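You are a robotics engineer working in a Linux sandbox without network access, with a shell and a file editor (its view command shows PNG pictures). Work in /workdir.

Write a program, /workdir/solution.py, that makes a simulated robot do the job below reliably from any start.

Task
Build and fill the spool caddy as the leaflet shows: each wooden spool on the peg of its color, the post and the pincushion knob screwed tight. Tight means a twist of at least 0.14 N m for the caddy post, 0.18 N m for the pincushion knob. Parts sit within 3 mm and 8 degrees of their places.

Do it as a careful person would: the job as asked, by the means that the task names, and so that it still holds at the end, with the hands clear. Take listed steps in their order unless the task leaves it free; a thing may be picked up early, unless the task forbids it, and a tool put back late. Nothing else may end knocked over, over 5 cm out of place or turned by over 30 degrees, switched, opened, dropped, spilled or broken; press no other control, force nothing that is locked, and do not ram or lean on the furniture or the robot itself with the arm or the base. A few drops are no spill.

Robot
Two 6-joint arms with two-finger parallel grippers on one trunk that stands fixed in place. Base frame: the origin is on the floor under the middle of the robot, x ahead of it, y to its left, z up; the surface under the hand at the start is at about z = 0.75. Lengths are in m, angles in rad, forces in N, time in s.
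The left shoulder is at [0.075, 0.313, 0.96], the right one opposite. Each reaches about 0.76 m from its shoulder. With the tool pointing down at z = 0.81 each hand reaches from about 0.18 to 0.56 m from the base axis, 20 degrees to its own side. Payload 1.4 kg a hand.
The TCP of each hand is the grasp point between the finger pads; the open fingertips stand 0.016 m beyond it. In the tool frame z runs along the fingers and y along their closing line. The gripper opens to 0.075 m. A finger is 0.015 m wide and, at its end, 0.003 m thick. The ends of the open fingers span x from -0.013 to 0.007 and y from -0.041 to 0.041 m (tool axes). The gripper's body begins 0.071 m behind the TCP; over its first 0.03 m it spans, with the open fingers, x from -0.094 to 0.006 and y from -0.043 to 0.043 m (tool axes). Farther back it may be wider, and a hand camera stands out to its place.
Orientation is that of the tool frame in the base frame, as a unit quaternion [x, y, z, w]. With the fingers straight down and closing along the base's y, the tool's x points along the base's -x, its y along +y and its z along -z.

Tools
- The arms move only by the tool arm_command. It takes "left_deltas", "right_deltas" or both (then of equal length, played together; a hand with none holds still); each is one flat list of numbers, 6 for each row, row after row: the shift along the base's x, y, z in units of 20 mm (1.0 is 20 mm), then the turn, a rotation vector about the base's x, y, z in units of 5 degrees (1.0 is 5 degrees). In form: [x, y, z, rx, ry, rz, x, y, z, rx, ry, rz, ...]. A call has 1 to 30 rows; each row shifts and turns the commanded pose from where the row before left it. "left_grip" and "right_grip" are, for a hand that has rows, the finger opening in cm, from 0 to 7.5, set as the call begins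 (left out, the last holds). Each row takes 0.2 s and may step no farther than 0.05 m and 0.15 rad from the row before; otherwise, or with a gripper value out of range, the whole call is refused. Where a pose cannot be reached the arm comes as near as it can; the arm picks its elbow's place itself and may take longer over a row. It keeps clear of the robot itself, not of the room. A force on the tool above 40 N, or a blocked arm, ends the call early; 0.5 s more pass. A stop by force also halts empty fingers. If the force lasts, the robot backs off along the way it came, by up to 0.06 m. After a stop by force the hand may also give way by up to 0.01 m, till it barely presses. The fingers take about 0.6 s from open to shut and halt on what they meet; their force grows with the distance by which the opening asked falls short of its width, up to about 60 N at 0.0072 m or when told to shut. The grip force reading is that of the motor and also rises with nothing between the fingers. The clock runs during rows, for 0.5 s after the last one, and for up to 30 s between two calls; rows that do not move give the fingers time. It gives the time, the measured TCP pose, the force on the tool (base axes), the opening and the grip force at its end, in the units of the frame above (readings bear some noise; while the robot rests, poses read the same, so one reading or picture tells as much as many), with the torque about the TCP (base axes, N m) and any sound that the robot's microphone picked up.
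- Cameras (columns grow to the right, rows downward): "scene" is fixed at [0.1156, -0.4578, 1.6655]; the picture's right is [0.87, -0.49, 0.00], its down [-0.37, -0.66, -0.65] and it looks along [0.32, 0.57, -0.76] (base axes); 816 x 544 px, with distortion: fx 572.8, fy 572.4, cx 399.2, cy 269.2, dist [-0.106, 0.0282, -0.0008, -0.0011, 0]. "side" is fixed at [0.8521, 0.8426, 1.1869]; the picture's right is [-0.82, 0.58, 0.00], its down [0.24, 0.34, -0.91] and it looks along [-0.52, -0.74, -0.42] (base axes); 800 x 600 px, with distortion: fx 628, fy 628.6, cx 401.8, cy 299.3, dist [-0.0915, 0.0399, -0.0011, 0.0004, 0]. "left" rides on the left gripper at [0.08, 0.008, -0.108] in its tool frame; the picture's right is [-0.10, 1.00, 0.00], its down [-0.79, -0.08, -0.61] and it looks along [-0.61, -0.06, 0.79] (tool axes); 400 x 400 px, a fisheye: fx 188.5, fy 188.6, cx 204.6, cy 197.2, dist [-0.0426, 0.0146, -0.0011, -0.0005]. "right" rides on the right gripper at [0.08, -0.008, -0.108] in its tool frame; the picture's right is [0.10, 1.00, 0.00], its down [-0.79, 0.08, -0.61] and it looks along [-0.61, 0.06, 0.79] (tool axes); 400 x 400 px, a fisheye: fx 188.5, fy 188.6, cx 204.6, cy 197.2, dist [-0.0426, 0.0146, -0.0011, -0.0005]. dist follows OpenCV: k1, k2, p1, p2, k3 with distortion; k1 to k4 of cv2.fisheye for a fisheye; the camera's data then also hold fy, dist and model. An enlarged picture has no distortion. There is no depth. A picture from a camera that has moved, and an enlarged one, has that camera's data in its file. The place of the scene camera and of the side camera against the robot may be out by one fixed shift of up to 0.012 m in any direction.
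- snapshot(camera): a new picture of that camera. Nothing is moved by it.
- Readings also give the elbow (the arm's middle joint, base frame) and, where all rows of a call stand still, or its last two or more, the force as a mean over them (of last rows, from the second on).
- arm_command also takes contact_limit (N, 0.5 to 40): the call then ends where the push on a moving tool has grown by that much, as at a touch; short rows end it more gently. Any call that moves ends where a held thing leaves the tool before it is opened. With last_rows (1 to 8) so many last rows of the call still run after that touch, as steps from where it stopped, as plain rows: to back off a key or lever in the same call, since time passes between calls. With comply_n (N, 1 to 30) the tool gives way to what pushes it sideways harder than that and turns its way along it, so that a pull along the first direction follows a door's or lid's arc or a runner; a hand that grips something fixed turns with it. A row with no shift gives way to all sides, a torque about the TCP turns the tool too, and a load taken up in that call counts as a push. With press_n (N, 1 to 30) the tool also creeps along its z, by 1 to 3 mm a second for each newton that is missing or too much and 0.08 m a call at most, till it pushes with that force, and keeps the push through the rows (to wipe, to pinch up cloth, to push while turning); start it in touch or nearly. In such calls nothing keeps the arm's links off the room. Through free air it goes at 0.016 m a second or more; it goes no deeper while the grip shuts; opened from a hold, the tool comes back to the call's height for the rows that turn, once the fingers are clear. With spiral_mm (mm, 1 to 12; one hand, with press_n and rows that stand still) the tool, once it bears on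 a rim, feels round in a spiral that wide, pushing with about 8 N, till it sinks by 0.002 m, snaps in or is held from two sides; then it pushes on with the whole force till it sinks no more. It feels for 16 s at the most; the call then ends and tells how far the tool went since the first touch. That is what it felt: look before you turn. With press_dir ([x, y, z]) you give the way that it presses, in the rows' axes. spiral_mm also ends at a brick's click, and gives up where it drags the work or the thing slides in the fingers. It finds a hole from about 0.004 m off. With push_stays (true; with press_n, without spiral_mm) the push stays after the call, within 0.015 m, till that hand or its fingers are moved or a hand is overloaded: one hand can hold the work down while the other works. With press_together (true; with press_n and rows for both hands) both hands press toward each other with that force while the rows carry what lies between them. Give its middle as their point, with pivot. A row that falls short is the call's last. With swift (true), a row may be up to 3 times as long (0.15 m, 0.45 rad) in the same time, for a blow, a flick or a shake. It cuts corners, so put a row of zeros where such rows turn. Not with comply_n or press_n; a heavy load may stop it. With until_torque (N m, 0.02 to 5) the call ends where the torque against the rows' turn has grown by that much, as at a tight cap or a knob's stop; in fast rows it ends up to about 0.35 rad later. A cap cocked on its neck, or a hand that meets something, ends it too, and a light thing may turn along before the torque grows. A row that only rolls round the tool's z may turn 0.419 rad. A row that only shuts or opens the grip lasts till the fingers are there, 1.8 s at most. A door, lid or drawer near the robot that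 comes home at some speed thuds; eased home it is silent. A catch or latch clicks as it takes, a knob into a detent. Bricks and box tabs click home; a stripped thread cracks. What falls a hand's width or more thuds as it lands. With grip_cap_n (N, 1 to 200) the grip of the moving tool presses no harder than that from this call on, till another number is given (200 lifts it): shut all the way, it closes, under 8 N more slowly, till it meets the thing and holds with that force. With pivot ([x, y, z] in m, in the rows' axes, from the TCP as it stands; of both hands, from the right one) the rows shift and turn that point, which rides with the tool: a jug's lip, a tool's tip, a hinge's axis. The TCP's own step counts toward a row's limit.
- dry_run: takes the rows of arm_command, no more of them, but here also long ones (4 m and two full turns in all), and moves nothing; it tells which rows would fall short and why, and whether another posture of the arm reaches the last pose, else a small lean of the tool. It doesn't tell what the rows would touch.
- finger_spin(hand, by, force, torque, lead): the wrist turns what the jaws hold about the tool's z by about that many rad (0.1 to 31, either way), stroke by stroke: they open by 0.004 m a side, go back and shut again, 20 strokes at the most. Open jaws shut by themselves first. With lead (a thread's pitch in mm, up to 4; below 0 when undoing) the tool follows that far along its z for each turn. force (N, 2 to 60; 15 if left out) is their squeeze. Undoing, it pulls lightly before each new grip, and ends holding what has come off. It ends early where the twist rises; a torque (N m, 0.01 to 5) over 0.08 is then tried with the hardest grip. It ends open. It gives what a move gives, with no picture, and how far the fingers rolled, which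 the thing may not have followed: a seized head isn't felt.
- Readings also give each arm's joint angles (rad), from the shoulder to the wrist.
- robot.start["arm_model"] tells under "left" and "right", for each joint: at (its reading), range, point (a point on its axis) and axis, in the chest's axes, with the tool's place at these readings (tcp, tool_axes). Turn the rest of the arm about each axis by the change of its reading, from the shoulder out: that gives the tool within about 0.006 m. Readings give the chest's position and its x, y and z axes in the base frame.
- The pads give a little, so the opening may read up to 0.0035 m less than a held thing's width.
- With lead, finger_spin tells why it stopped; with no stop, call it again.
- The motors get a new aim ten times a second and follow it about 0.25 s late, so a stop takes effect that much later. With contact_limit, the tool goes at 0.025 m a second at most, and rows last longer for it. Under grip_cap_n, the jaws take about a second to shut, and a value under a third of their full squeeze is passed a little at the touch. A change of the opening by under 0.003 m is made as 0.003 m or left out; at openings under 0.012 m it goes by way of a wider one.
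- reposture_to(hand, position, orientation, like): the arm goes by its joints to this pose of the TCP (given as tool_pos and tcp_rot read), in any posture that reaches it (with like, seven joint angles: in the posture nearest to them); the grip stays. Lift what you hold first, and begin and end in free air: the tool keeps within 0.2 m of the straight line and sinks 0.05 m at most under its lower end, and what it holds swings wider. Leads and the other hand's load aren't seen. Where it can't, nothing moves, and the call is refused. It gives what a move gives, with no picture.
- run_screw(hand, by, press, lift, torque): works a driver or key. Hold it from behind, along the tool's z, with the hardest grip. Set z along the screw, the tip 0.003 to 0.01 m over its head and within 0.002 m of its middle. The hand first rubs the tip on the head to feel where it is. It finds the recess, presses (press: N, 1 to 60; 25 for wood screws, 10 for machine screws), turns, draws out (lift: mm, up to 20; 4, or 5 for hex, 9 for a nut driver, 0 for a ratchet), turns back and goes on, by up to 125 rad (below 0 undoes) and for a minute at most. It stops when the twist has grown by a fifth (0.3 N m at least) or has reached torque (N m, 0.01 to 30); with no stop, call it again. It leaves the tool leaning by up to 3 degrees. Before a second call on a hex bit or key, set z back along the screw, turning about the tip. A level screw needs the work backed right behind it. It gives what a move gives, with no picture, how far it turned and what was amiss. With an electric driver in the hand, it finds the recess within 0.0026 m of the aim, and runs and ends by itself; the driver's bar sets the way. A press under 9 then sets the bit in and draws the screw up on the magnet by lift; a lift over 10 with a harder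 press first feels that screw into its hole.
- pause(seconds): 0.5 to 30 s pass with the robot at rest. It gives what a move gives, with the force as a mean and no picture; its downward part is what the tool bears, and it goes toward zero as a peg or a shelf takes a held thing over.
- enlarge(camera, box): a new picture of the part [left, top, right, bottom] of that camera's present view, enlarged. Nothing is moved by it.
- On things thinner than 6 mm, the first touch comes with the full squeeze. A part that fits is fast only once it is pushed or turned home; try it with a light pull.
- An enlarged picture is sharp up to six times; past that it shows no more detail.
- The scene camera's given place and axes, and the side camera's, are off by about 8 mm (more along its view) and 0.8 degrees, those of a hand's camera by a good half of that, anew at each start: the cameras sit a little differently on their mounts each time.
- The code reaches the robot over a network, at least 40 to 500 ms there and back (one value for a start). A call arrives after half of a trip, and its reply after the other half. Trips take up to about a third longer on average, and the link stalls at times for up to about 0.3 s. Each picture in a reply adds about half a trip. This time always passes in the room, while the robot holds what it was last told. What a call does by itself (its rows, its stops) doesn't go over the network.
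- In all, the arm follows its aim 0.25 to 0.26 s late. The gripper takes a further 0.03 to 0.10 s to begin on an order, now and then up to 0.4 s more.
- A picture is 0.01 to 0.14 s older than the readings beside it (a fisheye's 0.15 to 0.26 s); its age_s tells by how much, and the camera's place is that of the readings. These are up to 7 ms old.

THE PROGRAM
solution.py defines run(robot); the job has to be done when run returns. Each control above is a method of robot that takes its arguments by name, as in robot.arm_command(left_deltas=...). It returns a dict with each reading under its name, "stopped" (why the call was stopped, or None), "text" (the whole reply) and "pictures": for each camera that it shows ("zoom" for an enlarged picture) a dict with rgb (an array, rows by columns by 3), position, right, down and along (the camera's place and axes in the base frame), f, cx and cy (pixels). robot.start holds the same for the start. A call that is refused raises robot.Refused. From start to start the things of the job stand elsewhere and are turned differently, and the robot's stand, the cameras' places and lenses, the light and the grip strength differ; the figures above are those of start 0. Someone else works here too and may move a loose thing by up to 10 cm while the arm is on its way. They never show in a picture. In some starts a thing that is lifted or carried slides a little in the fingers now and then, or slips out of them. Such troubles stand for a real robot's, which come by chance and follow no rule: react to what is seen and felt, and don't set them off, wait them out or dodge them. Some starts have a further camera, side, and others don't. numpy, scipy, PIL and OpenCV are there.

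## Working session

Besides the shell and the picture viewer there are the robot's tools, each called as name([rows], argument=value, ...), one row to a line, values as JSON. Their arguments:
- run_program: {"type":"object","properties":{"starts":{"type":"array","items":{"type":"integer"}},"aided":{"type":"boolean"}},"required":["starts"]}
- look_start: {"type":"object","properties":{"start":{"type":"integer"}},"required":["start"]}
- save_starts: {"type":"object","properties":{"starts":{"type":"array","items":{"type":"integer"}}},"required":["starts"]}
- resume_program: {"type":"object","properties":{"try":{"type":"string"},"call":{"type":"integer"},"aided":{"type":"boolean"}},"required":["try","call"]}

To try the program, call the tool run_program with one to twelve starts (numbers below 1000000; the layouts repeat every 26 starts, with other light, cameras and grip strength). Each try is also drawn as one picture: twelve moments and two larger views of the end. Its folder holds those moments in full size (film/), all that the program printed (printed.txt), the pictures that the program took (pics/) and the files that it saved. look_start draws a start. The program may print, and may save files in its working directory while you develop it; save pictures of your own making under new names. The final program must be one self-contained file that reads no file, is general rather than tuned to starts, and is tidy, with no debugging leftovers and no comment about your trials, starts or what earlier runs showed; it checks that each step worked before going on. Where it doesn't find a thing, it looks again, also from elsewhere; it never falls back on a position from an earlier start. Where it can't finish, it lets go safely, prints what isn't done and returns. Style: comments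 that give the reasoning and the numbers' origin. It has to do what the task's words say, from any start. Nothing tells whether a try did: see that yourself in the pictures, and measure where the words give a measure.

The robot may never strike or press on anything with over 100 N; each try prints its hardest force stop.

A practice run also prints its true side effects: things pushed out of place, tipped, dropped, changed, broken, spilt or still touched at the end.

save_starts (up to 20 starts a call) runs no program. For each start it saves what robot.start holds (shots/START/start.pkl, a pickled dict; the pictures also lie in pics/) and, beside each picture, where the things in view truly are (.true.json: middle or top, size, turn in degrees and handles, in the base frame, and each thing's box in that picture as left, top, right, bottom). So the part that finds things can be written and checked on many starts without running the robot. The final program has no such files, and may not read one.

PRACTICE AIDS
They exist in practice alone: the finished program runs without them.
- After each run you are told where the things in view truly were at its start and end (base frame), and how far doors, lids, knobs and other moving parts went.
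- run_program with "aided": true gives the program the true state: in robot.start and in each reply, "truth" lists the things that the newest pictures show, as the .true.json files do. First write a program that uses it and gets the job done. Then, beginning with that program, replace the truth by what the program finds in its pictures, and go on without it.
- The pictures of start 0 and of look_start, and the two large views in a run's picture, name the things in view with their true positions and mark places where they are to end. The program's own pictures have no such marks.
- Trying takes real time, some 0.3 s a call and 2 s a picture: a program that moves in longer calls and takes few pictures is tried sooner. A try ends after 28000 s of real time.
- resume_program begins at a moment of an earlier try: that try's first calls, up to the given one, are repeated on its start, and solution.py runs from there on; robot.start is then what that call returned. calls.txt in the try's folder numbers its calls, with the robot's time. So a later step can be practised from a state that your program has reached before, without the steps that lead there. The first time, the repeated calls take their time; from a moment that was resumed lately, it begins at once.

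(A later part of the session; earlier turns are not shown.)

```bash
cd /workdir; cat src/60_planning.py
```

```text
# ---------------------------------------------------------------------------------------------
# Planning: many hand poses are tried in thought, and the least strained and cramped one is taken.
# Costs are in points: about 1 for a plain move, above 4 for an awkward one, inf for none.
# ---------------------------------------------------------------------------------------------

HOVER = 0.045       # the hand looks from this high above a grasp: the fingertips clear a spool's top
LET_GO = 0.009      # how much wider than a part the fingers open to leave it
HEADINGS = np.arange(0, 360, 10) * DEG

# How the hand may lean at a grip point, and the cost of each. The flatter it lies, the farther it reaches, but
# the less its pads pass a part's middle: 5 mm at 60 degrees. A shorter grip squirts the part out, so it aims deeper.
PITCHES = np.r_[np.arange(-45, 46, 5), np.arange(48, 67, 2)] * DEG
LEANS = shift(x=1.5 * MM * (PITCHES > 44 * DEG)) @ tool_facing(0, PITCHES) @ inverse(PAD)
LEAN_COSTS = 3 * np.maximum(PITCHES - 50 * DEG, 0)


@dataclass
class Grasp:
    arm: Arm
    tool: np.ndarray
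    held: np.ndarray        # the part's pose in the tool frame
    width: float
    opening: float
    cost: float

    @property
    def foot(self):
        """Where the held part's foot is now, going by the readings."""
        return (self.arm.tool @ self.held)[:3, 3]


@dataclass
class Step:
    """Carry a part to goal, which is a seat's pose or a free spot; or first turn the caddy clockwise by spin."""
    part: Thing
    grasp: Grasp
    goal: np.ndarray
    cost: float
    seat: Seat = None
    spin: float = 0.0


def ways_to_take(kind, T):
    """Families of grasps with level fingers: (tools, the part's poses once gripped, widths, costs, girth)."""
    shape, middle, tilt, leaning = kind.shape, kind.shape.middle(T), tilt_of(T), heading_of(T[:3, 2])
    heights, widths, costs = np.array(kind.grips).T * [[MM], [MM], [1]]
    girth, grips, leans = kind.girth * MM, np.arange(len(heights)), np.arange(len(LEANS))
    if tilt < 15 * DEG:
        grip, heading, lean = grid(grips, HEADINGS, leans)
        turned = shape.placed(middle, heading)
        yield (turned @ shift(z=heights[grip]) @ LEANS[lean], T if kind is TIER_KIND else turned,
               widths[grip], costs[grip] + LEAN_COSTS[lean], girth)
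        return
    flat = abs(tilt - np.pi / 2) < 12 * DEG
    grip, end, back, lean = grid(grips, [0, 1][:1 + kind.either_end], [0, np.pi], leans)
    lying = shape.placed(middle, leaning + np.pi * end, np.where(end, np.pi - tilt, tilt))
    points = (lying @ shift(z=heights[grip]))[:, :3, 3]
    # A part may be taken askew: it swings into line as the fingers close. One that leans on something may topple then.
    for skew in np.array([0, -15, 15, -30, 30, -45, 45]) * DEG:
        yield (pose(position=points) @ turn(2, leaning + back + skew) @ LEANS[lean], about(points, turn(2, skew)) @ lying, widths[grip],
               costs[grip] + LEAN_COSTS[lean] + (3 if flat else 6) * abs(skew), girth / np.cos(skew) + min(shape.height, 0.03) * abs(np.tan(skew)))
    if flat and kind.either_end:
        # It may also be taken by its two ends.
        side, skew, lean = grid([-np.pi / 2, np.pi / 2], np.array([0, -15, 15]) * DEG, leans)
        yield (pose(position=middle + 0.002 * UP) @ turn(2, leaning + side + skew) @ LEANS[lean], about(middle, turn(2, skew)) @ T,
               shape.height + 0 * side, 0.5 + LEAN_COSTS[lean] + 3 * abs(skew), shape.height + 0.2 * girth)


class Planner:
    def __init__(self, world, arms):
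        self.world, self.arms = world, arms
        self.dice, self.whim = np.random.default_rng(0), 0.0        # after a failure, whim brings other grasps up
        self.barred = []        # tool poses at which a grasp has failed
        self.slack = 0.0        # the hand's balls are generous; where nothing else works they may overlap things by this much

    def solids(self, arm, *without):
        """The world's solids and the other hand, at home; the robot keeps its hands well apart."""
        other = next(other for other in self.arms if other is not arm)
        return self.world.solids(*without) + [(other.true(other.home) @ shift(-0.02, 0, -0.11), (0.13, 0.15))]

    def strain(self, arm, tools):
        """Cost of the postures. Near a joint's end or with a twisted wrist the arm is least exact."""
        costs = np.full(len(tools), np.inf)
        near = np.nonzero(arm.margin(joints_for(tools, arm.mount)) > -0.15)[0]
        q = arm.solve(tools[near])
        margin = np.minimum(arm.margin(q), arm.margin(arm.solve(shift(z=HOVER) @ tools[near])))
        costs[near] = np.where(margin > 0.02, 1.5 * np.clip(1 - margin / 0.25, 0, 1) ** 2 + np.abs(q[:, 4:]) @ [0.4, 0.15], np.inf)
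        return costs

    def cramp(self, arm, tools, opening, solids, own=(), slack=0.0):
        """Cost of coming straight down to these poses: each solid nearer than 9 mm counts; own only bar the way."""
        rises = np.array([0, 0.012, 0.026, HOVER])
        poses = (shift(z=rises)[:, None] @ tools).reshape(-1, 4, 4)
        gap = clearances(arm, poses, hand_balls(opening), [*own, *solids], 9 * MM).reshape(len(rises), len(tools), -1).min(0)
        ground = np.array([len(half) == 3 and T[2, 2] > 0.99 for T, half in solids])
        costs = (1 - gap[:, len(own):] / (9 * MM)) ** 2 @ np.where(ground, 0.3, 2.5)
        gap[:, len(own):] += self.slack + slack
        return np.where(gap.min(1) > 0.5 * MM, costs, np.inf)

    def blindness(self, arm, tools, points, solids):
        """Cost of the camera's view of these points: how many stretches of the sight line are barred."""
        eyes = (tools @ arm.camera)[:, :3, 3]
        line = eyes[:, None] + np.linspace(0.2, 0.85, 8)[:, None] * (points - eyes)[:, None]
        return 1.5 * np.any([distances(line, solid).min(1) < 2 * MM for solid in solids], 0)

    def grasps(self, part, T):
        """For each arm and each way that the part can sit in its hand, the best grasp at T."""
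        best = {}
        for arm in self.arms:
            solids, own = self.solids(arm, part), solids_of(part.kind, T)
            # At the edge of the arm's reach the pads may, as a last resort, only just pass the part's middle.
            inward = (arm.mount - T[:3, 3]) * [1, 1, 0]
            shortfalls = (0.0, 0.15) if 0.68 < length(inward) < REACH else (0.0,)
            for (tools, gripped, widths, liking, girth), short in product(ways_to_take(part.kind, T), shortfalls):
                tools = pose(position=short * part.kind.girth * MM * unit(inward)) @ tools
                helds = inverse(tools) @ gripped
                costs = self.strain(arm, tools) + liking + 20 * short + self.whim * self.dice.random(len(tools))
                for failed in self.barred:
                    costs += 2.0 * ((length((tools - failed)[:, :3, 3]) < 0.02) & (length((tools - failed)[:, :3, 2]) < 25 * DEG))
                able = np.nonzero(costs < np.inf)[0]
                if not len(able):
                    continue
                # The fingers flare toward the palm, where they could catch a neighbour as they shut.
                shut = gaps(tools[able], finger_balls(widths.min()), [solid for solid in solids if len(solid[1]) == 2], MM).min(1)
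                costs[able] += np.where(shut + self.slack > 0, 0, np.inf)
                costs[able] += 0.5 * self.blindness(arm, shift(z=HOVER) @ tools[able], part.kind.shape.middle(T), solids)
                # The hand comes down within 2 mm; less room than 7 mm a side is a last resort.
                for room, dislike in ((0.014, 0.0), (0.007, 1.5)):
                    opening = min(girth + room, WIDEST)
                    for i, cost in zip(able, costs[able] + dislike + self.cramp(arm, tools[able], opening, solids, own)):
                        key = arm, np.round(helds[i] * 300).astype(int).tobytes()
                        if cost < (best[key].cost if key in best else np.inf):
                            best[key] = Grasp(arm, tools[i], helds[i], widths[i], opening, cost)
        return list(best.values())

    def adjusted(self, part, grasp, before):
        """The grasp, planned for the part at before, moved along to where it now is; None if that will not do."""
        if part.T is None:
            return None
        arm, middle, axis = grasp.arm, part.kind.shape.middle(before), part.T[:3, 2]
        axis = -axis if part.kind.either_end and axis @ before[:3, 2] < 0 else axis
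        swing = (wrap(yaw_of(part.T) - yaw_of(before), np.pi / 2) if part.kind is TIER_KIND
                 else heading_of(axis) - heading_of(before[:3, 2]) if tilt_of(before) > 15 * DEG else 0.0)
        tools = (pose(position=part.middle) @ turn(2, swing) @ pose(position=-middle) @ grasp.tool)[None]
        cost = self.strain(arm, tools) + self.cramp(arm, tools, grasp.opening, self.solids(arm, part), solids_of(part.kind, part.T), MM)
        alike = length(part.middle - middle) < 0.012 and axis @ before[:3, 2] > np.cos(10 * DEG)
        return replace(grasp, tool=tools[0], cost=0.0) if alike and cost[0] < grasp.cost + 1.5 else None

    def carrying(self, part, grasps, goal, seat=None, yaws=HEADINGS, slack=0.0):
        """The best step that sets the part down at goal, turned about the vertical by one of yaws; or None."""
        yaws = np.arange(4) * np.pi / 2 if seat and part.kind is TIER_KIND else np.array(yaws)
        goals, best = about(part.kind.shape.middle(goal), turn(2, yaws)) @ goal, None
        for arm in self.arms:
            own = [grasp for grasp in grasps if grasp.arm is arm]
            if not own:
                continue
            which, yaw = grid(np.arange(len(own)), np.arange(len(yaws)))
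            tools = goals[yaw] @ inverse(np.array([grasp.held for grasp in own]))[which]
            costs = self.strain(arm, tools) + np.array([grasp.cost for grasp in own])[which] + self.whim * self.dice.random(len(tools))
            if seat:
                # At a pitch near 40 degrees the camera has the best view of part and peg; past 52 it sees the host edge on.
                pitch = np.arctan2(-tools[:, 2, 0], -tools[:, 2, 2])
                costs += 1.2 * np.abs(pitch - 40 * DEG) + 8 * np.maximum(pitch - 52 * DEG, 0)
                # A nearly straight arm cannot be jogged finely toward or away from its shoulder.
                costs += 6 * np.clip(1 - (arm.solve(tools)[:, 2] - JOINT_LOW[2]) / 0.4, 0, 1) ** 2
            solids, order = self.solids(arm, part), np.argsort(costs)
            for batch in np.array_split(order, len(order) // 100 + 1):
                batch = batch[costs[batch] < (best.cost if best else np.inf)]
                if not len(batch):
                    break
                opening = max(own[k].width for k in which[batch]) + LET_GO
                totals = costs[batch] + self.cramp(arm, tools[batch], opening, solids, slack=slack)
                if seat:
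                    lift = (seat.peg + 0.004) * UP
                    totals += self.blindness(arm, pose(position=lift) @ tools[batch], goal[:3, 3] + lift, solids)
                if totals.min() < (best.cost if best else np.inf):
                    i = batch[totals.argmin()]
                    best = Step(part, own[which[i]], goals[yaw[i]], totals.min(), seat)
        return best

    def seating(self, part, grasps, limit):
        """The step that seats the part for less than limit, if need be after a turn of the caddy; or None."""
        world = self.world
        base, seats = world.base.T, world.free_seats(part)
        turnable = world.post.tight and length(seats[0].T[:2, 3]) > 0 and grasps
        for spin in np.arange(0, 360 if turnable else 1, 45) * DEG:
            world.follow(world.base, base @ turn(2, -spin))
            steps = [self.carrying(part, grasps, seat.pose, seat) for seat in seats]
            world.follow(world.base, base)
            step = min(filter(None, steps), key=lambda step: step.cost, default=None)
            if step and step.cost < limit:
                step.spin = spin
                return step
        return None

    def spots(self, part, heading=0.0, tilt=0.0):
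        """Poses at which a part turned like this can rest on flat, free ground, nearest to the base first."""
        world, shape = self.world, part.kind.shape
        points = np.stack(grid(np.arange(0.24, 0.7, 0.04), np.arange(-0.48, 0.6, 0.04), [TABLE]), -1)
        points = points[np.argsort(length(points - world.base.T[:3, 3]))]
        body = carry(shape.placed(np.zeros(3), heading, tilt), shape.rims)
        outlines = points[:, None] + body * [1, 1, 0] + 0.008 * unit(body * [1, 1, 0])
        ground = world.ground(outlines)
        room = np.min([distances(outlines + 0.024 * UP, solid).min(1) for solid in world.solids(part) if len(solid[1]) == 2], 0)
        # The leaflet stands about 0.45 m from the front edge of a table of 1.2 by 0.75 m, square to it and in its middle.
        back, aside, _ = np.moveaxis(carry(inverse(world.leaflet), outlines), -1, 0)
        free = (back > -0.46) & (np.abs(aside) < 0.48) & ((back < -0.02) | (np.abs(aside) > 0.24))
        fit = free.all(1) & (np.ptp(ground, axis=1) == 0) & (room > 0.022)
        points[:, 2] = ground[:, 0] - body[:, 2].min()
        return shape.placed(points[fit], heading, tilt)

    def staging(self, part, grasps, goals, onward, yaws=HEADINGS):
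        """The best step to one of the first few resting poses that will do, counting the cost that onward finds from there."""
        steps = filter(None, (self.carrying(part, grasps, goal, yaws=yaws) for goal in goals))
        rated = (replace(step, cost=step.cost + onward(step.goal)) for step in islice(steps, 30))
        return min(islice((step for step in rated if step.cost < np.inf), 5), key=lambda step: step.cost, default=None)

    def seating_cost(self, part, T, limit):
        step = self.seating(part, self.grasps(part, T), limit)
        return step.cost + step.spin if step else np.inf

    def fetching(self, part, grasps, limit):
        """For a part that lies beyond a grasp that stands it up: the step that lays it down better."""
        def onward(T):
            middle = part.kind.shape.middle(T)
            raising = self.carrying(part, self.grasps(part, T), shift(*middle[:2], self.world.ground(middle)))
            return min(self.seating_cost(part, T, limit), raising.cost + 3 if raising else np.inf)

        goals = np.concatenate([self.spots(part, heading, np.pi / 2) for heading in HEADINGS[::3]])
        # Close to an arm the hand can lean back as well as forward. Chance mixes places and headings.
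        away = np.min([length((goals[:, :3, 3] - arm.mount)[:, :2]) for arm in self.arms], 0)
        return self.staging(part, grasps, goals[np.argsort(away + 0.2 * self.dice.random(len(goals)))], onward, [0.0])

    def next_step(self, part, limit):
        """The next step toward the part's seat: straight there, or by way of a spot where it is taken anew."""
        grasps = self.grasps(part, part.T)
        for limit in (limit, 2 * limit, np.inf) if grasps else ():
            good = [grasp for grasp in grasps if grasp.cost < limit]
            step = (self.seating(part, good, limit)
                    or self.staging(part, good, self.spots(part), lambda T: self.seating_cost(part, T, limit))
                    or tilt_of(part.T) > 15 * DEG and self.fetching(part, good, limit))
            if step:
                return step
        return None

    def aside(self, part, grasps, clear_of):
        """The step that just sets the part down on a free spot away from clear_of, standing if it can; or None."""
        for tilt in 0.0, np.pi / 2:
            goals = self.spots(part, tilt=tilt)
            step = self.staging(part, grasps, goals[length(goals[:, :3, 3] - clear_of) > 0.15], lambda T: 0.0)
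            if step:
                return step
        return None

    def clearing(self, part):
        """The step that takes away a loose part which keeps the hand from this one; or None."""
        others = [(other, other.T) for other in self.world.loose(part.middle, 0.22) if other is not part]
        culprit = None
        for other, _ in others[:4]:
            other.T = None
            if self.next_step(part, 8):
                culprit = other
                break
        for other, T in others:
            other.T = T
        return culprit and self.aside(culprit, self.grasps(culprit, culprit.T), part.middle)

    def stands(self, arm, count):
        """Joint settings, as unlike as can be, from which the hand's camera sees the base; the nearest first."""
        middle = self.world.base.T[:3, 3] + 0.02 * UP
        heading, pitch, distance, high, wide = self.dice.uniform(
            [-100 * DEG, -30 * DEG, 0.26, 0.1, -0.3], [100 * DEG, 45 * DEG, 0.48, 0.5, 0.3], (4000, 5)).T
        cameras = tool_facing(heading_of(middle - arm.mount) + heading, pitch) @ arm.camera
        sight = (cameras[:, :3, :3] @ unit(np.c_[wide, -high, np.ones_like(wide)])[..., None])[..., 0]
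        q = arm.solve(pose(cameras[:, :3, :3], middle - distance[:, None] * sight) @ inverse(arm.camera))
        q = q[(arm.margin(q) > 0.05) & (np.abs(q[:, 4:]) < [0.9, 1.5]).all(1)]
        # An arm that is not yet calibrated may be 3 cm off, and parts that are not yet found may stand 12 cm tall.
        tools, solids = arm.true(q), self.solids(arm, self.world.base) + [(shift(z=TABLE), (2.0, 2.0, 0.085))]
        q = q[(clearances(arm, tools, hand_balls(WIDEST), solids, 0.06).min(1) == 0.06) & (self.blindness(arm, tools, middle, solids[:-1]) == 0)]
        if len(q) < count:
            raise Trouble(f'the {arm.name} hand has no room to look round')
        chosen = [q[np.abs(q - q.mean(0)).sum(1).argmin()]]
        while len(chosen) < count:
            chosen.append(q[length((q[:, None] - chosen) * [2, 1.5, 1.5, 1, 1, 0.5]).min(1).argmax()])
        ordered = [arm.goal]
        while chosen:
            ordered.append(chosen.pop(int(np.abs(chosen - ordered[-1]).max(1).argmin())))
        return ordered[1:]

    def turning(self, part):
        """The best grasp for turning a seated part clockwise, and how far one stroke from it can go."""
        kind, best = part.kind, (np.inf, None, 0.0)
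        for arm in self.arms:
            for (height, width, cost), pitch in product(np.array(kind.grips) * [MM, MM, 1], np.arange(30, 56, 5) * DEG):
                tools = pose(position=part.T[:3, 3] + height * UP) @ tool_facing(HEADINGS, pitch) @ inverse(PAD)
                costs = self.strain(arm, tools) + cost
                able, opening = costs < np.inf, kind.girth * MM + 0.018
                if able.any():
                    costs[able] += self.cramp(arm, tools[able], opening, self.solids(arm, part), solids_of(kind, part.T))
                for count in range(3, 12):
                    strokes = np.array([np.roll(costs, k) for k in range(count + 1)])
                    # Long strokes save time; the thickest grip passes on the most torque.
                    totals = strokes.max(0) + 22 / count - 300 * width
                    i = totals.argmin()
                    if totals[i] < best[0]:
                        best = totals[i], Grasp(arm, tools[i], inverse(tools[i]) @ part.T, width, opening, totals[i]), count * 10 * DEG
        if best[1] is None:
            raise Trouble(f'no hand can turn the {kind.name}')
        return best[1:]

    def route(self, arm, T, load=None, floor=None):
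        """Goals that take the hand, and its load (part, pose in the hand), up, across and down to T."""
        balls = np.r_[hand_balls(arm.opening), finger_balls(arm.grip)]
        solids = self.solids(arm, *load[:1]) if load else self.solids(arm)
        if load:
            balls = np.r_[balls, balls_of(load[0].kind, load[1])]
        if floor:
            solids.append((shift(z=floor - 0.5), (2.0, 2.0, 0.5)))
        ends, best = np.array([arm.true(arm.goal), T]), (np.inf, None)
        for hump, rise, pull in product([0, 0.2, 0.4], [0, 0.03, 0.06, 0.1, 0.15, 0.22], [0, 0.06, 0.15]):
            detour = 4 * (rise + pull) + 3 * hump
            if detour > best[0]:
                continue
            # Both ends are raised above the lower one's level, and drawn in toward the shoulder.
            lifts = np.maximum(ends[:, 2, 3].min() + rise - ends[:, 2, 3], 0)
            tops = pose(position=lifts[:, None] * UP - pull * unit((ends[:, :3, 3] - arm.mount) * [1, 1, 0])) @ ends
            up, down = arm.line(tops[0], 0.12), arm.line(T, 0.12, tops[1])
            # In between, the shoulder may lift by hump (rad), which asks nothing of a wrist that is at its end.
            across = arm.sweep(arm.solve(tops[1]), up[-1])
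            across[:, 1] -= hump * np.sin(np.linspace(0, np.pi, len(across) + 1)[1:])
            goals = np.r_[up, across, down]
            if arm.margin(goals).min() < min(arm.margin(arm.goal), 0) - 0.03:
                continue
            # The arm trails and cuts corners by up to 15 mm. Only at the very ends is it as exact as planned.
            poses = arm.true(np.linspace(np.r_[[arm.goal], goals[:-1]], goals, 3, axis=1)[:, 1:].reshape(-1, 6))
            wanted = np.minimum(0.6 * length(between(poses[:, None], ends) * np.repeat([1, 0.1], 3)).min(1) - 2 * MM, 0.025)
            short = np.maximum(wanted[:, None] - clearances(arm, poses, balls, solids, 0.025), 0).max(0)
            cost = ((short / 0.012) ** 2).sum() + detour
            if cost < best[0]:
                best = cost, goals, short.max()
        if best[1] is None or best[2] > 0.025:
            raise Trouble(f'the {arm.name} hand has no clear way')
        return best[1]
```

```bash
cd /workdir; cat src/70_job.py
```

```text
# ---------------------------------------------------------------------------------------------
# The job.
# ---------------------------------------------------------------------------------------------

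SQUEEZE = 0.009     # asking for this much less than a part's width gives the full grip
GAP = 0.007         # a part is lined up this far above the tip of its peg
ENTERED = 0.004     # a part whose foot reads this far below the tip is on; on the chamfer it reads 3 mm at most
PITCH = 0.001       # of both threads
# How closely a correction has to meet the wanted shift (m) and turn (rad): tilt matters less than place.
EXACT = np.array([1e-4, 1e-4, 1e-4, 0.01, 0.01, 0.01])


def misplacement(part, T, target):
    """The step from the part's pose T to target. Only the tier's yaw counts, and that by quarter turns."""
    yaw = wrap(yaw_of(target) - yaw_of(T), np.pi / 2) if part.kind is TIER_KIND else 0.0
    return np.r_[target[:3, 3] - T[:3, 3], np.cross(T[:3, 2], UP)[:2], yaw]


class Job:
    def __init__(self, robot):
        self.rig, self.world = Rig(robot), World()
        self.planner = Planner(self.world, self.rig.arms)
        self.lookout = Lookout(self.rig, self.world, self.planner)
        self.surveyed = False
        self.anchor = None      # where the caddy is to stay
        self.carried = None     # the step whose part is in a hand
        self.upset = False      # whether something went wrong and has not been cleared up

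    # Small moves.

    def hover(self, grasp):
        self.lookout.park(*(arm for arm in self.rig.arms if arm is not grasp.arm))
        self.lookout.go(grasp.arm, grasp.arm.solve(shift(z=HOVER) @ grasp.tool), grip=grasp.opening)

    def descend(self, arm, tool):
        q = arm.solve(tool)
        self.rig.arrive(arm, q, arm.line(arm.true(q + LEAD_IN), 0.06))

    def rise(self, arm, by=HOVER):
        """Lifts the hand, as straight as the joints' ranges allow."""
        goals = arm.within(arm.line(shift(z=by) @ arm.true(arm.goal), 0.06))
        self.rig.move(arm, goals + arm.goal - arm.within(arm.goal))

    def let_go(self, grasp):
        self.carried = None
        self.rig.move(grasp.arm, grip=grasp.width + LET_GO)
        self.rise(grasp.arm)

    # Taking a part and putting it somewhere.

    def take(self, step):
        """Picks the step's part up. False if a close look shows that the step has to be planned anew."""
        part, arm, before = step.part, step.grasp.arm, step.part.T
        self.hover(step.grasp)
        self.lookout.review(self.world.loose(part.middle, 0.22), self.rig.cameras_from(arm))
        step.grasp = grasp = self.planner.adjusted(part, step.grasp, before)
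        if not grasp:
            return False
        self.descend(arm, grasp.tool)
        if (arm.tool - grasp.tool)[2, 3] > 0.005:
            raise Trouble(f'the hand does not get down to the {part.kind.name}')
        self.rig.move(arm, grip=grasp.width - SQUEEZE)
        if not arm.holding:
            self.lookout.forget(part)
            raise Trouble(f'the fingers missed the {part.kind.name}')
        # Along the pads the part sits off by as much as the hand did; across them it was centred.
        grasp.held = pose(position=(inverse(arm.tool) @ grasp.tool)[:3, 3] * [1, 0, 1]) @ grasp.held
        self.carried = step
        self.rise(arm)
        grasp.held = self.lookout.in_hand(arm, part, grasp.held)
        return True

    def bring(self, step):
        """Carries the part to just above its goal. It may slide on the way, and the plan then follows."""
        part, grasp, arm = step.part, step.grasp, step.grasp.arm
        yaws = HEADINGS if tilt_of(step.goal) < 15 * DEG else np.array([0, -10, 10]) * DEG
        for _ in range(3):
            plan = self.planner.carrying(part, [grasp], step.goal, step.seat, yaws, slack=0.003)
            if not plan:
                break
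            above = pose(position=step.seat.aside + (step.seat.peg + 0.014) * UP if step.seat else 0.03 * UP) @ plan.goal
            self.lookout.go(arm, arm.solve(above @ inverse(grasp.held)), (part, grasp.held))
            planned, grasp.held = grasp.held, self.lookout.in_hand(arm, part, grasp.held)
            if length((planned - grasp.held)[:3, 3]) < 0.005 and length((planned - grasp.held)[:3, 2]) < 6 * DEG:
                step.goal = plan.goal
                return
        raise Trouble(f'the {part.kind.name} sits badly in the hand')

    def set_down(self, step):
        """Sets the part on the ground, aiming a millimetre low so that it does not drop."""
        self.descend(step.grasp.arm, shift(z=-MM) @ step.goal @ inverse(step.grasp.held))
        step.part.T = step.goal
        self.let_go(step.grasp)

    def line_up(self, step):
        """Brings the part roughly over its peg. Gives its pose on the peg's tip, by this arm's own reckoning."""
        part, seat, grasp, arm = step.part, step.seat, step.grasp, step.grasp.arm
        exact = EXACT * [1, 1, 1, 1, 1, 1 if part.kind is TIER_KIND else 100]
        for tries in range(7):
            T, held = self.lookout.gauge(arm, part, seat, grasp.held) if arm.holding else (None, None)
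            if T is None:
                raise Trouble(f'the {part.kind.name} is not to be seen in the hand')
            grasp.held, move, slant = held, misplacement(part, T, shift(z=seat.peg) @ seat.pose), arm.slant(grasp.foot)
            top, miss, tilt = nudged(arm.tool @ held, move), length(move[:3] - move[2] * slant), length(move[3:])
            if length(move[:3]) > 0.04 or tilt > 15 * DEG:
                break
            if miss > 0.012 or tilt > (1.5 + tries / 3) * DEG:
                move[:3] += GAP * slant + seat.aside
                self.rig.arrive(arm, arm.now + arm.share(grasp.foot, move, exact))
            elif miss > (2.5 + tries / 2) * MM:
                self.aim(grasp, top)
            else:
                return top
        raise Trouble(f'the {part.kind.name} cannot be lined up with its peg')

    def aim(self, grasp, target, above=4 * MM):
        """Brings the held part so far above the pose target, such that the shoulder alone would sink it there.

        Whole moves scatter by 2 mm, but a bore finds its peg only from 1.5 mm off. So single joints are
        jogged till the readings show the aim right.
        """
        arm, upright = grasp.arm, target @ inverse(grasp.held)
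        effect, slant = arm.motion(arm.now, grasp.foot), arm.slant(grasp.foot)
        tilting = 0.012     # a degree of tilt is as bad as 0.2 mm of miss
        rates = np.c_[(effect[:, :3] - effect[:, 2:3] * slant)[:, :2], tilting * effect[:, 3:5]]
        for tries in range(7):
            off = grasp.foot - target[:3, 3]
            miss = (off - off[2] * slant)[:2]
            change = arm.trim(np.r_[miss, tilting * between(upright, arm.tool)[3:5]], rates) * (length(miss) > (0.4 + 0.1 * tries) * MM)
            excess = off[2] + change @ effect[:, 2] - above
            change[1] = -excess / effect[1, 2] * (abs(excess) > 2 * MM)
            if not change.any():
                break
            self.rig.jog(arm, change, 1 + int(abs(excess) / 0.008))

    def sink(self, grasp, target, farther):
        """Lets the shoulder sink the held part to the pose target and so much farther."""
        by = grasp.foot[2] - target[2, 3] + farther
        self.rig.jog(grasp.arm, -by * np.eye(6)[1] / grasp.arm.motion(grasp.arm.now, grasp.foot)[1, 2], 1 + round(abs(by) / 0.007))

    def enter(self, grasp, top):
        """Threads the part onto the peg, on whose tip it has the pose top, and tells whether it went on."""
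        self.aim(grasp, top)
        self.sink(grasp, top, 0.005)
        for force in 3.5, 5.0:
            if top[2, 3] - grasp.foot[2] < ENTERED:
                self.rig.wiggle(grasp.arm, grasp.foot, force)
        return top[2, 3] - grasp.foot[2] > ENTERED

    def thread_on(self, step):
        """Gets the part onto the tip of its peg. Gives the tool's pose for the part pushed home."""
        part, seat, grasp, arm = step.part, step.seat, step.grasp, step.grasp.arm
        # The foot swings toward the shoulder as it sinks, so it is aimed a little beyond the peg. That is
        # also the way in which the cameras are least sure, so later tries aim farther and nearer.
        for beyond in np.array([0.6, 0.6, 1.8, -0.6, 0.6]) * MM:
            top = self.line_up(step)
            if self.enter(grasp, pose(position=beyond * unit((top[:3, 3] - arm.mount) * [1, 1, 0])) @ top):
                return shift(z=part.thread - seat.peg - MM) @ top @ inverse(grasp.held)
            above = pose(position=GAP * arm.slant(grasp.foot) + seat.aside) @ top
            self.rig.arrive(arm, arm.solve(above @ inverse(grasp.held)), arm.line(shift(z=GAP) @ arm.tool))
        raise Trouble(f'the {part.kind.name} does not go onto its peg')

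    def set_over(self, step):
        """Sets the thimble over its pin. Its mouth is three times as wide, so nothing but the aim puts it in its place."""
        part, seat, grasp, arm = step.part, step.seat, step.grasp, step.grasp.arm
        target = shift(z=-seat.peg) @ self.line_up(step)
        for tries in range(4):
            self.aim(grasp, target, seat.peg + 4 * MM)
            self.sink(grasp, target, MM)
            T, held = self.lookout.gauge(arm, part, seat, grasp.held)
            if T is None or length((seat.pose - T)[:2, 3]) < (1.2 + 0.2 * tries) * MM:
                break
            grasp.held, target = held, nudged(arm.tool @ held, misplacement(part, T, seat.pose))

    def put_on(self, step):
        part, seat, grasp, arm = step.part, step.seat, step.grasp, step.grasp.arm
        if part.kind is THIMBLE_KIND:
            self.set_over(step)
            part.seat, part.T = seat, seat.pose
        else:
            home = self.thread_on(step)
            # Whatever happens now, the part stays: pulled off, it may jam and take the caddy along.
            self.carried, part.seat, part.T = None, seat, shift(z=part.thread) @ seat.pose
            self.rig.move(arm, arm.line(home, 0.03))
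            if (arm.tool - home)[2, 3] > 4 * MM:
                self.rig.wiggle(arm, grasp.foot, 3.5)
        self.let_go(grasp)
        self.inspect(arm, part)

    def inspect(self, arm, part):
        """Makes sure that a part which was let go sits on its seat."""
        seat = part.seat
        T, _ = self.lookout.gauge(arm, part, seat)
        if T is None:
            self.lookout.park(arm)
            sits = self.lookout.confirm(part, self.rig.cameras)
        else:
            # A part that is this near is round its peg; only the wide thimble has room to be off its place there.
            off = misplacement(part, T, shift(z=part.thread) @ seat.pose)
            sits = length(off[:3]) < (2.5 if part.kind is THIMBLE_KIND else 5) * MM and length(off[3:]) < 6 * DEG
        if not sits:
            part.seat, part.T = None, T
            raise Trouble(f'the {part.kind.name} does not sit right')
        part.T = seat.pose if T is None else seat.pose @ turn(2, -off[5])

    # Turning, clockwise only: that is what tightens, so turning the caddy undoes nothing.

    def reach_for(self, part):
        """Puts the open fingers round a seated part. Gives the grasp and how far a stroke from it can go."""
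        for _ in range(3):
            (grasp, sweep), before = self.planner.turning(part), part.middle
            self.hover(grasp)
            self.lookout.locate_caddy(self.rig.cameras_from(grasp.arm))
            if length(part.middle - before) < 0.008:
                if self.anchor is None or length((part.middle - self.anchor)[:2]) > 0.045:      # so far only someone else moves it
                    self.anchor = part.middle
                grasp.tool = pose(position=part.middle - before) @ grasp.tool
                self.descend(grasp.arm, grasp.tool)
                return grasp, sweep
        raise Trouble('the caddy does not stay in one place')

    def stroke(self, grasp, angle, press=0.0):
        """Grips, turns, lets go and comes back. Gives how far the caddy turned along."""
        arm, base = grasp.arm, self.world.base
        off = (base.T - grasp.tool @ PAD)[:3, 3] * [1, 1, 0]
        if length(off) > 0.02:
            raise Trouble('the caddy has shifted')
        if length(off) > 0.003:
            grasp.tool = pose(position=off) @ grasp.tool
            self.rig.move(arm, arm.line(grasp.tool))
        centre, shares = (grasp.tool @ PAD)[:3, 3], np.linspace(0, 1, int(angle / 0.11) + 2)
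        arc = about(centre, turn(2, -angle * shares)) @ grasp.tool
        # The hand's arc is not quite round and drags the caddy by some 5 mm. So each stroke draws it back toward its place.
        draw = (self.anchor - centre) * [1, 1, 0]
        forth = arm.solve(pose(position=shares[:, None] * unit(draw) * min(length(draw), 0.01)) @ arc)
        self.rig.move(arm, grip=grasp.width - SQUEEZE, settle=1)
        if not arm.holding:
            raise Trouble('the fingers missed what they were to turn')
        self.rig.move(arm, [*(arm.pushing(q, centre, -press * UP) for q in (forth[0], *forth, forth[-1])), forth[-1]], settle=0)
        moved = pose(position=((arm.tool @ PAD)[:3, 3] - centre) * [1, 1, 0])
        grasp.tool = moved @ grasp.tool
        self.rig.move(arm, grip=grasp.opening, settle=1)
        self.rig.move(arm, arm.solve(moved @ arc[::-1]), settle=1)
        yaw = yaw_of(base.T)
        self.lookout.locate_caddy(self.rig.cameras_from(arm), angle)
        return wrap(yaw - yaw_of(base.T))

    def screw(self, part):
        """Turns the part until the whole caddy turns with it, though it is pressed onto the table."""
        grasp, sweep = self.reach_for(part)
        needed = 2 * np.pi * part.thread / PITCH
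        for turned in np.arange(0, 2 * needed, sweep):
            if self.stroke(grasp, sweep, part.press) > 25 * DEG:
                break
            # Long past the thread's length it is the fingers that slip, at about 0.3 N m or more. If the caddy
            # follows them once it is not pressed, that shows that the thread is home.
            if turned > 1.35 * needed and self.stroke(grasp, sweep) > 25 * DEG:
                self.stroke(grasp, sweep, part.press)
                break
        else:
            raise Trouble(f'the {part.kind.name} does not get tight')
        self.rise(grasp.arm)
        T, _ = self.lookout.gauge(grasp.arm, part, part.seat)
        if T is not None and (T - part.seat.pose)[2, 3] > 1.5 * MM:
            raise Trouble(f'the {part.kind.name} binds before it is down')
        part.tight = True

    def turn_caddy(self, angle, press=0.0):
        grasp, sweep = self.reach_for(self.world.knob if self.world.knob.tight else self.world.post)
        while angle > 8 * DEG:
            # The hand's give and the slip of the pads lose about 4 degrees a stroke.
            turned, press = self.stroke(grasp, min(angle + 4 * DEG, sweep), press), 0.0
            if turned < 3 * DEG:
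                raise Trouble('the caddy does not turn')
            angle -= turned
        self.rise(grasp.arm)

    # The whole.

    def install(self, part):
        """Takes a part to its seat in as many steps as that needs."""
        for steps in range(8):
            if part.seat:
                return part.done or self.screw(part)
            if part.T is None:
                self.lookout.hunt(part)
            # With each step taken, a more awkward move is accepted rather than yet another step.
            step = self.planner.next_step(part, 4 + steps) or self.planner.slack and self.planner.clearing(part)
            if not step:
                if self.planner.slack > 0.005:      # even a tight squeeze will not do, so the sighting may be false
                    self.lookout.forget(part)
                raise Trouble(f'no hand can get at the {part.kind.name}')
            if step.spin:
                self.turn_caddy(step.spin)
                continue
            self.planner.barred.append(step.grasp.tool)     # where it stays if something goes wrong
            if self.take(step):
                self.bring(step)
                self.put_on(step) if step.seat else self.set_down(step)
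            self.planner.barred.pop()
        raise Trouble(f'the {part.kind.name} does not get any nearer to its seat')

    def unload(self):
        """Sets down what a hand still holds after a mishap: on a free spot, or else where it was taken."""
        step, grasp, arm = self.carried, self.carried.grasp, self.carried.grasp.arm
        self.rig.move(arm)
        if not arm.holding:
            step.part.T, self.carried = None, None
            return
        self.rise(arm, 0.035)
        with suppress(Trouble):
            self.lookout.locate_caddy(self.rig.cameras)
            grasp.held = self.lookout.in_hand(arm, step.part, grasp.held)
        self.carried = self.planner.aside(step.part, [grasp], self.world.base.middle) or Step(step.part, grasp, grasp.tool @ grasp.held, 0.0)
        self.lookout.go(arm, arm.solve(shift(z=0.03) @ self.carried.goal @ inverse(grasp.held)), (step.part, grasp.held))
        self.set_down(self.carried)

    def recover(self):
        """Gets the hands empty and clear, and takes stock."""
        if self.carried:
            self.unload()
        for arm in self.rig.arms:
            if arm.tool[2, 3] < TABLE + 0.2:
                if arm.holding:
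                    self.rig.move(arm, grip=arm.opening + 0.004 + LET_GO)
                self.rise(arm)
        self.lookout.park(*self.rig.arms)
        if self.surveyed:
            self.lookout.locate_caddy(self.rig.cameras, np.pi / 2)
            if self.world.tier.seat:
                self.lookout.locate_tier()
            self.lookout.review(self.world.loose(self.world.base.middle, np.inf), self.rig.cameras)
        self.upset = False

    def persist(self, task, *arguments, attempts=8):
        """Tries a task till it works, clearing up in between and planning a little differently each time."""
        for attempt in range(attempts):
            self.planner.whim, self.planner.slack = 0.4 * min(attempt, 4), 0.002 * min(attempt, 4)
            try:
                if self.upset:
                    self.recover()
                task(*arguments)
                return True
            except Trouble as trouble:
                print(f'Setback: {trouble}.')
                self.upset = True
        return False

    def turn_back(self, yaw):
        """Turns the caddy on till it faces as it did. The first stroke is pressed, which proves both threads once more."""
        self.turn_caddy((yaw_of(self.world.base.T) - yaw - 15 * DEG) % (2 * np.pi) + 15 * DEG, self.world.knob.press)

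    def run(self):
        world = self.world
        self.surveyed = self.persist(self.lookout.survey, attempts=3)
        if self.surveyed:
            yaw = yaw_of(world.base.T)
            # A second round makes up for what went wrong in the first, or was upset later.
            for _ in range(2):
                for part in world.parts:
                    if not part.done and world.ready_for(part):
                        self.persist(self.install, part)
                if world.knob.tight:
                    self.persist(self.turn_back, yaw)
                self.persist(self.check, attempts=2)
                if all(part.done for part in world.parts):
                    break
        undone = [part.kind.name for part in world.parts if not part.done]
        print('Not done: ' + ', '.join(undone) + '.' if undone else 'The caddy is built and filled.')

    def check(self):
        """With the hands clear, makes sure that all that only sits on its peg is still there."""
        self.recover()
        for part in self.world.parts:
            if part.seat and not part.thread and part is not self.world.tier and not self.lookout.still_seated(part):
                part.seat, part.T = None, None


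def run(robot):
    Job(robot).run()
```

```bash
cd /workdir; cat src/65_lookout.py
```

```text
# ---------------------------------------------------------------------------------------------
# Keeping the world up to date: the first survey, searching, and checking on what is known.
# ---------------------------------------------------------------------------------------------

# The parts are laid out within 0.46 m of the base and may be moved by 0.1 m; what looks like one farther
# off is other people's. The table within the arms' reach is searched in patches, each enlarged on its own.
SCATTER = 0.58
PATCHES, PATCH_HALF = np.stack(grid([0.33, 0.63], [0.0, -0.3, 0.3, -0.58, 0.58], [TABLE]), -1), 0.18


class Lookout:
    def __init__(self, rig, world, planner):
        self.rig, self.world, self.planner = rig, world, planner
        self.mirages = []       # (kind, place) of sightings that did not hold up from close by

    def go(self, arm, q, load=None, grip=None, floor=None):
        """Brings the arm exactly to the joints q by a clear way."""
        arm.grip = arm.grip if grip is None else grip
        self.rig.arrive(arm, q, self.planner.route(arm, arm.true(q + LEAD_IN), load, floor), grip=grip)

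    def park(self, *arms, floor=None):
        for arm in arms:
            if np.abs(arm.goal - arm.home).max() > 0.02:
                self.rig.move(arm, self.planner.route(arm, arm.true(arm.home), floor=floor))

    def screened(self, view, point):
        """The view with the leaflet masked, if that stands between the camera and this point."""
        leaflet = self.world.leaflet
        if leaflet is not None and carry(inverse(leaflet @ SHEET), np.array([view.eye, point]))[:, 2].prod() < 0:
            view.cover(carry(leaflet @ SHEET, SQUARE * (SHEET_HALF + [0.008, 0.008, 0])))
        return view

    def look(self, name, points):
        return self.screened(self.rig.look(name, points), points.mean(0))

    def in_sight(self, name, points, others=()):
        """The share of these points that a camera would show, told without taking a picture."""
        view = self.screened(self.rig.masked(name, self.rig.lenses[name], points.mean(0)), points.mean(0))
        return (view.shows(view.project(points)) & ~in_front(view.eye, points, others)).mean()

    # The first survey.

    def survey(self):
        rig, world = self.rig, self.world
        for arm in rig.arms:
            rig.regain(arm)
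        self.park(*rig.arms)
        self.spot_base()
        self.overview()
        rough = world.base.T
        sightings = [self.watch_base(arm) for arm in rig.arms]
        for name in rig.fixed:
            view, fit = self.sight_base(name)
            if fit and length(view.project(carry(fit.T, BASE.rims)) - view.project(carry(rough, BASE.rims))).mean() > 2 * MM * view.scale(rough[:3, 3]):
                raise Trouble('the base was moved while the arms took their bearings from it')
        world.base.T = on_table(calibrate(rig.arms, sightings, rough))
        rig.fixed = {name: world.base.T @ inverse(rough) @ T for name, T in rig.fixed.items()}
        self.overview()
        self.search()

    def sight_base(self, name, radius=0.07):
        base = self.world.base.T[:3, 3]
        view = self.look(name, ball(base, BASE.radius + radius / 2))
        return view, find_base(view, base, radius)

    def spot_base(self):
        """Finds the base roughly, anywhere on the table."""
        middle = np.array([0.5, 0.0, TABLE])
        for name in self.rig.cameras:
            self.world.base.T = ring_of_colours(self.rig.look(name, ball(middle, 0.42)), middle, 0.42, TABLE + 0.02)
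            if self.world.base.T is not None:
                view, fit = self.sight_base(name)
                if fit:
                    self.world.base.T = on_table(lowered(fit.T, view.eye, fit.T[2, 3] - TABLE))
                    return
        raise Trouble('the caddy base is not to be seen')

    def overview(self):
        """Sets the cameras right by the base, and finds the leaflet and the boards."""
        world, base, views = self.world, self.world.base.T, []
        world.leaflet = None
        for name in self.rig.cameras:
            _, fit = self.sight_base(name)
            if fit:
                views.append(self.rig.look(name, ball(base[:3, 3] + 0.05 * UP, 0.42)))
                views[-1].T = base @ inverse(fit.T) @ views[-1].T
                if name in self.rig.fixed:
                    self.rig.fixed[name] = views[-1].T
        world.leaflet = find_leaflet(views, base) if views else None
        if world.leaflet is None:
            raise Trouble('the leaflet, which the arms have to miss, is not to be made out')
        for view in views:
            view.cover(carry(world.leaflet, LEAFLET.outlines[0]))
        world.boards = find_boards(views, base)

    def watch_base(self, arm):
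        """Sightings of the base from nine stands; on the way the camera is shown the fingers."""
        sightings, fingers = [], []
        stands = [q + arm.offset for q in self.planner.stands(arm, 9)]
        for i, q in enumerate(islice(stands, 14)):
            self.go(arm, arm.within(q - arm.offset), grip={1: 0.06, 3: 0.02, 5: 0.04}.get(i, WIDEST), floor=TABLE + 0.115)
            if arm.grip < WIDEST:
                points = np.vstack([*both_fingers(FINGER + 0.004 * UP, arm.opening + 0.024), ball(0.017 * UP, 0.022)])
                view = View(self.rig.enlarge(arm.name, arm.camera_read, points), arm.camera_read)
                fingers.append((view, Outline(*both_fingers(FINGER, arm.opening))))
            view, fit = self.sight_base(arm.name, 0.07 if sightings else 0.14)
            if not fit:
                stands.append(q)        # to be tried again at the end
                continue
            # Beyond the picture's own doubt the joints scatter by about half a millimetre.
            spread = np.linalg.inv(fit.information) + np.linalg.inv(doubt(0.5 * MM, 0.002))
            sightings.append((arm.now, inverse(view.T) @ fit.T, np.linalg.cholesky(np.linalg.inv(spread)).T))
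            # The wrist's readings are degrees off. Taking that out at once keeps the base in the next pictures.
            arm.offset[3:] += np.linalg.solve(arm.motion(arm.now, view.eye)[3:, 3:].T, between(fit.T, self.world.base.T)[3:])
        self.park(arm, floor=TABLE + 0.115)
        if len(sightings) < 6:
            raise Trouble(f'the {arm.name} camera does not see the base')
        place_camera(arm, fingers)
        return sightings

    # Loose parts.

    def search(self, names=None, thorough=False):
        """Looks for all parts whose place is not known; a thorough search begins with the top of the caddy."""
        world, doubtful = self.world, []
        tops = ((world.base, 0.02), (world.base, 0.06), (world.tier, 0.007)) if thorough else ()
        patches = [(host, host.T[:3, 3] + top * UP, host.kind.shape.radius) for host, top in tops if host.T is not None]
        patches += [(None, centre, PATCH_HALF) for centre in PATCHES]
        for name in names or self.rig.cameras:
            kinds, tried = dict.fromkeys(part.kind for part in world.parts if part.T is None), []
            found = [sighting for patch in patches if kinds for sighting in self.scan(name, kinds, *patch)]
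            for _, kind, place, host in sorted(found, key=lambda sighting: (sighting[3] is None, -sighting[0])):
                eye = self.rig.camera(name)[:3, 3]
                known = in_front(eye, lowered(pose(position=place), eye, 0.017)[None, :3, 3], world.shapes(host))[0]
                if known or not world.missing(kind) or any(other is kind and length(spot - place) < 0.015 for other, spot in tried):
                    continue
                tried.append((kind, place))
                view = self.look(name, ball(place, 1.4 * kind.shape.span + 0.02))
                fit = recognise(view, kind, place, 0.012 + 0.4 * kind.shape.span, world.shapes())
                if fit and not world.in_line(kind, kind.shape.middle(fit.T), view.eye):
                    # A fit to a scrap of a part, or to a few pixels, proves little.
                    shown = self.in_sight(name, carry(fit.T, kind.shape.rims), world.shapes())
                    rating, T = fit.support * min(1, shown / 0.7, fit.seen / 35) - kind.support, world.settled(kind, fit.T, view.eye)
                    if rating > SURE:
                        world.missing(kind).T = T
                    else:
                        doubtful.append((rating, kind, T))
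        # Weak fits count only where no camera has found anything better.
        for rating, kind, T in sorted(doubtful, key=lambda sighting: -sighting[0]):
            middle = kind.shape.middle(T)
            mirage = any(other is kind and length(spot - middle) < 0.03 for other, spot in self.mirages)
            if rating > -0.1 and world.missing(kind) and not mirage and not world.loose(middle, 0.015):
                world.missing(kind).T = T

    def forget(self, part):
        """Takes in that a part is not where it seemed to be."""
        self.mirages.append((part.kind, part.middle))
        part.T = None

    def scan(self, name, kinds, host, centre, half):
        """Sightings on one patch of the table, or of a host's top: (clearness, kind, place, host)."""
        points = centre + half * np.stack(grid([-1, 0, 1], [-1, 0, 1], [0]), -1)
        if self.in_sight(name, points) < 0.2:
            return []
        view = self.look(name, points)
        # The leaflet's pictures would pass for parts; but real ones may lean on its lowest 5 cm.
        view.cover(carry(self.world.leaflet @ SHEET @ shift(x=0.025), SHEET_CORNERS * [5 / 6, 1, 1]))
        for thing in self.world.things(host):
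            if thing.middle[2] > centre[2]:
                view.cover(carry(thing.T, thing.kind.shape.rims))
        return [(clearness, kind, place, host) for kind in kinds for clearness, place in sightings(view, kind, centre, half)
                if length(place - self.world.base.middle) < SCATTER and place[0] > 0.17
                and min(length((place - arm.mount)[:2]) for arm in self.rig.arms) < REACH]

    def hunt(self, part):
        """Searches till the part is found: from home, then from stands all round the base."""
        self.park(*self.rig.arms)
        self.search(thorough=True)
        for arm in self.rig.arms:
            for q in self.planner.stands(arm, 4) if part.T is None else ():
                if part.T is None:
                    self.go(arm, q, floor=TABLE + 0.115)
                    self.search([arm.name], thorough=True)
            self.park(arm)
        if part.T is None:
            self.mirages.clear()
            raise Trouble(f'the {part.kind.name} is not to be found')

    def confirm(self, part, names):
        """Measures a part anew with the first of these cameras that shows it. False if it has gone."""
        kind, others, missed = part.kind, self.world.shapes(part), False
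        for name in names:
            if self.in_sight(name, carry(part.T, kind.shape.rims), others) < 0.6:
                continue
            view = self.look(name, kind.shape.around(part.T, 0.025))
            fit = refit(view, kind, part.T, 0.006 if part.seat else 0.012, others)
            if not part.seat and not (fit and fit.support > kind.support + 0.15):
                # It may be nearer or farther off than was thought, and so of another size in the picture, or have tumbled.
                T, _ = slide(view, kind.shape, part.T, 0.015, others)
                fit = best_fit(fit, refit(view, kind, lowered(T, view.eye, (T - part.T)[2, 3]), 0.006, others),
                               recognise(view, kind, part.middle, 0.025, others))
            if fit:
                # A camera that is far off does not improve on what is known, unless the part has moved.
                T = self.world.settled(kind, fit.T, view.eye)
                if not part.seat and (length(part.middle - view.eye) < 0.35 or length(kind.shape.middle(T) - part.middle) > 0.008):
                    part.T = T
                return True
            missed = True
        return not missed

    def review(self, parts, names):
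        """Checks on these loose parts, which someone may have moved, and looks for any that have gone."""
        gone = [part for part in parts if not self.confirm(part, names)]
        for part in gone:
            self.forget(part)
        if gone:
            self.search()

    # The caddy, and parts on their way to it.

    def locate_caddy(self, names, turned=0.0):
        """Measures the caddy anew; it may have been turned clockwise by up to so much, or moved by someone."""
        world, shape = self.world, self.world.built(self.world.base)
        for radius, yaws in (0.015, np.arange(12, -13 - turned / DEG, -4)), (0.13, np.arange(0, 360, 8)):
            for name in sorted(names, key=lambda name: radius > 0.1 and name not in self.rig.fixed):
                base = world.base.T
                if self.in_sight(name, carry(base, BASE.rims)) < 0.4:
                    continue
                view = self.look(name, np.r_[ball(base[:3, 3], 0.09 + radius), base[None, :3, 3] + shape.height * UP])
                for reach, turns in (radius, yaws), (0.012, np.arange(-6, 7, 3)):
                    base, _ = max((slide(view, shape, base @ turn(2, yaw * DEG), reach) for yaw in turns), key=lambda trial: trial[1])
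                    base = lowered(base, view.eye, base[2, 3] - TABLE)
                fit = Fit([(view, shape)], base, doubt(0.005, (0.012, 0.012, 0.05)))
                if fit.support > 0.4 and coloured(view, shape, fit.T, PEG_COLOURS[:-1]):
                    world.follow(world.base, fit.T)
                    return
        raise Trouble('the caddy is not to be made out')

    def locate_tier(self):
        """Measures how the tier is turned on the post, by its pins and what sits on them."""
        world, tier = self.world, self.world.tier
        shape, others = world.built(tier), world.shapes(*world.riding(tier))
        for name in self.rig.cameras:
            if self.in_sight(name, carry(tier.T, TIER.rims)) > 0.8:
                view = self.look(name, shape.around(tier.T, 0.015))
                T, _ = max((slide(view, shape, tier.T @ turn(2, yaw * DEG), 0.008, others) for yaw in range(-44, 45, 4)), key=lambda trial: trial[1])
                fit = Fit([(view, shape)], T, doubt(0.005, (0.012, 0.012, 0.05)), others)
                if fit.support > TIER_KIND.support and coloured(view, shape, fit.T, ['beech', 'pink', 'brass'], others):
                    return world.follow(tier, tier.T @ turn(2, yaw_of(fit.T) - yaw_of(tier.T)))

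    def still_seated(self, part):
        """Whether a seated part is still there. From afar its edges may be too faint, so its colour has to do."""
        shape, others, missed = part.kind.shape, self.world.shapes(part), False
        for name in self.rig.cameras:
            if self.in_sight(name, carry(part.T, shape.rims), others) > 0.6:
                view = self.look(name, shape.around(part.T, 0.025))
                T, _ = slide(view, shape, part.T, 0.006, others)
                if coloured(view, shape, T, [part.kind.colour], others):
                    return True
                missed |= len(colour_spots(view, shape, T, others).get(part.kind.colour, ())) > 20
        return not missed

    def in_hand(self, arm, part, held):
        """The pose in the tool frame of a part that should be at held."""
        T, others = arm.tool @ held, self.world.shapes(part)
        if arm.holding and in_front(self.rig.camera(arm.name)[:3, 3], carry(T, part.kind.shape.rims), others).mean() > 0.3:
            return held     # something is in the way, so the fingers' word has to do
        fit = arm.holding and refit_held(self.look(arm.name, part.kind.shape.around(T, 0.012)), part.kind, T, arm.tool, others)
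        if not fit:
            raise Trouble(f'the {part.kind.name} is not to be seen in the hand')
        return inverse(arm.tool) @ fit.T

    def gauge(self, arm, part, seat, held=None):
        """The part's pose measured against its host, and its pose in the hand if it is held; None if it is not there.

        Part and host are seen in the same pictures, so the arm's errors drop out. The hand's camera is
        weak on distance; cameras that look from other sides make up for that.
        """
        world, host, kind = self.world, seat.host, part.kind
        shape = TIER_WITH_STUD if host is world.tier else BASE_WITH_POST if world.post.tight else BASE
        others = world.shapes(part, host, world.post if world.post.tight else None)
        T = part.T if held is None else arm.tool @ held
        points = np.r_[kind.shape.around(T, 0.008), ball(seat.pose[:3, 3] + seat.peg * UP, 0.045), ball(host.T[:3, 3], 0.045)]
        view = self.look(arm.name, points)
        T = part.T if held is None else arm.tool @ held
        correction = register(view, shape, host.T, 0.012, others + [(kind.shape, T)])
        if correction is None:
            raise Trouble(f'the {host.kind.name} is not where it was')
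        tool, around = correction @ arm.tool, others + [(shape, host.T)]
        fit = refit(view, kind, part.T, 4 * MM, around, HAND_SHADE) if held is None else refit_held(view, kind, tool @ held, tool, around)
        if not fit:
            return None, None
        sights = [(view, kind.shape)]
        for name in self.rig.cameras_from(arm)[1:]:
            if self.in_sight(name, carry(fit.T, kind.shape.rims), others) > 0.3 and self.in_sight(name, carry(host.T, shape.rims)) > 0.3:
                view = self.look(name, np.r_[points, host.kind.shape.around(host.T, 0.0)])
                if register(view, shape, host.T, 0.008, others + [(kind.shape, fit.T)]) is not None:
                    sights.append((view, kind.shape))
        T = Fit(sights, fit.T, doubt(0.003, 0.06), around, reaches=(4, 3, 2, 2)).T
        relative = inverse(host.T) @ T
        world.follow(host, inverse(correction) @ host.T)
        return host.T @ relative, inverse(tool) @ T
```

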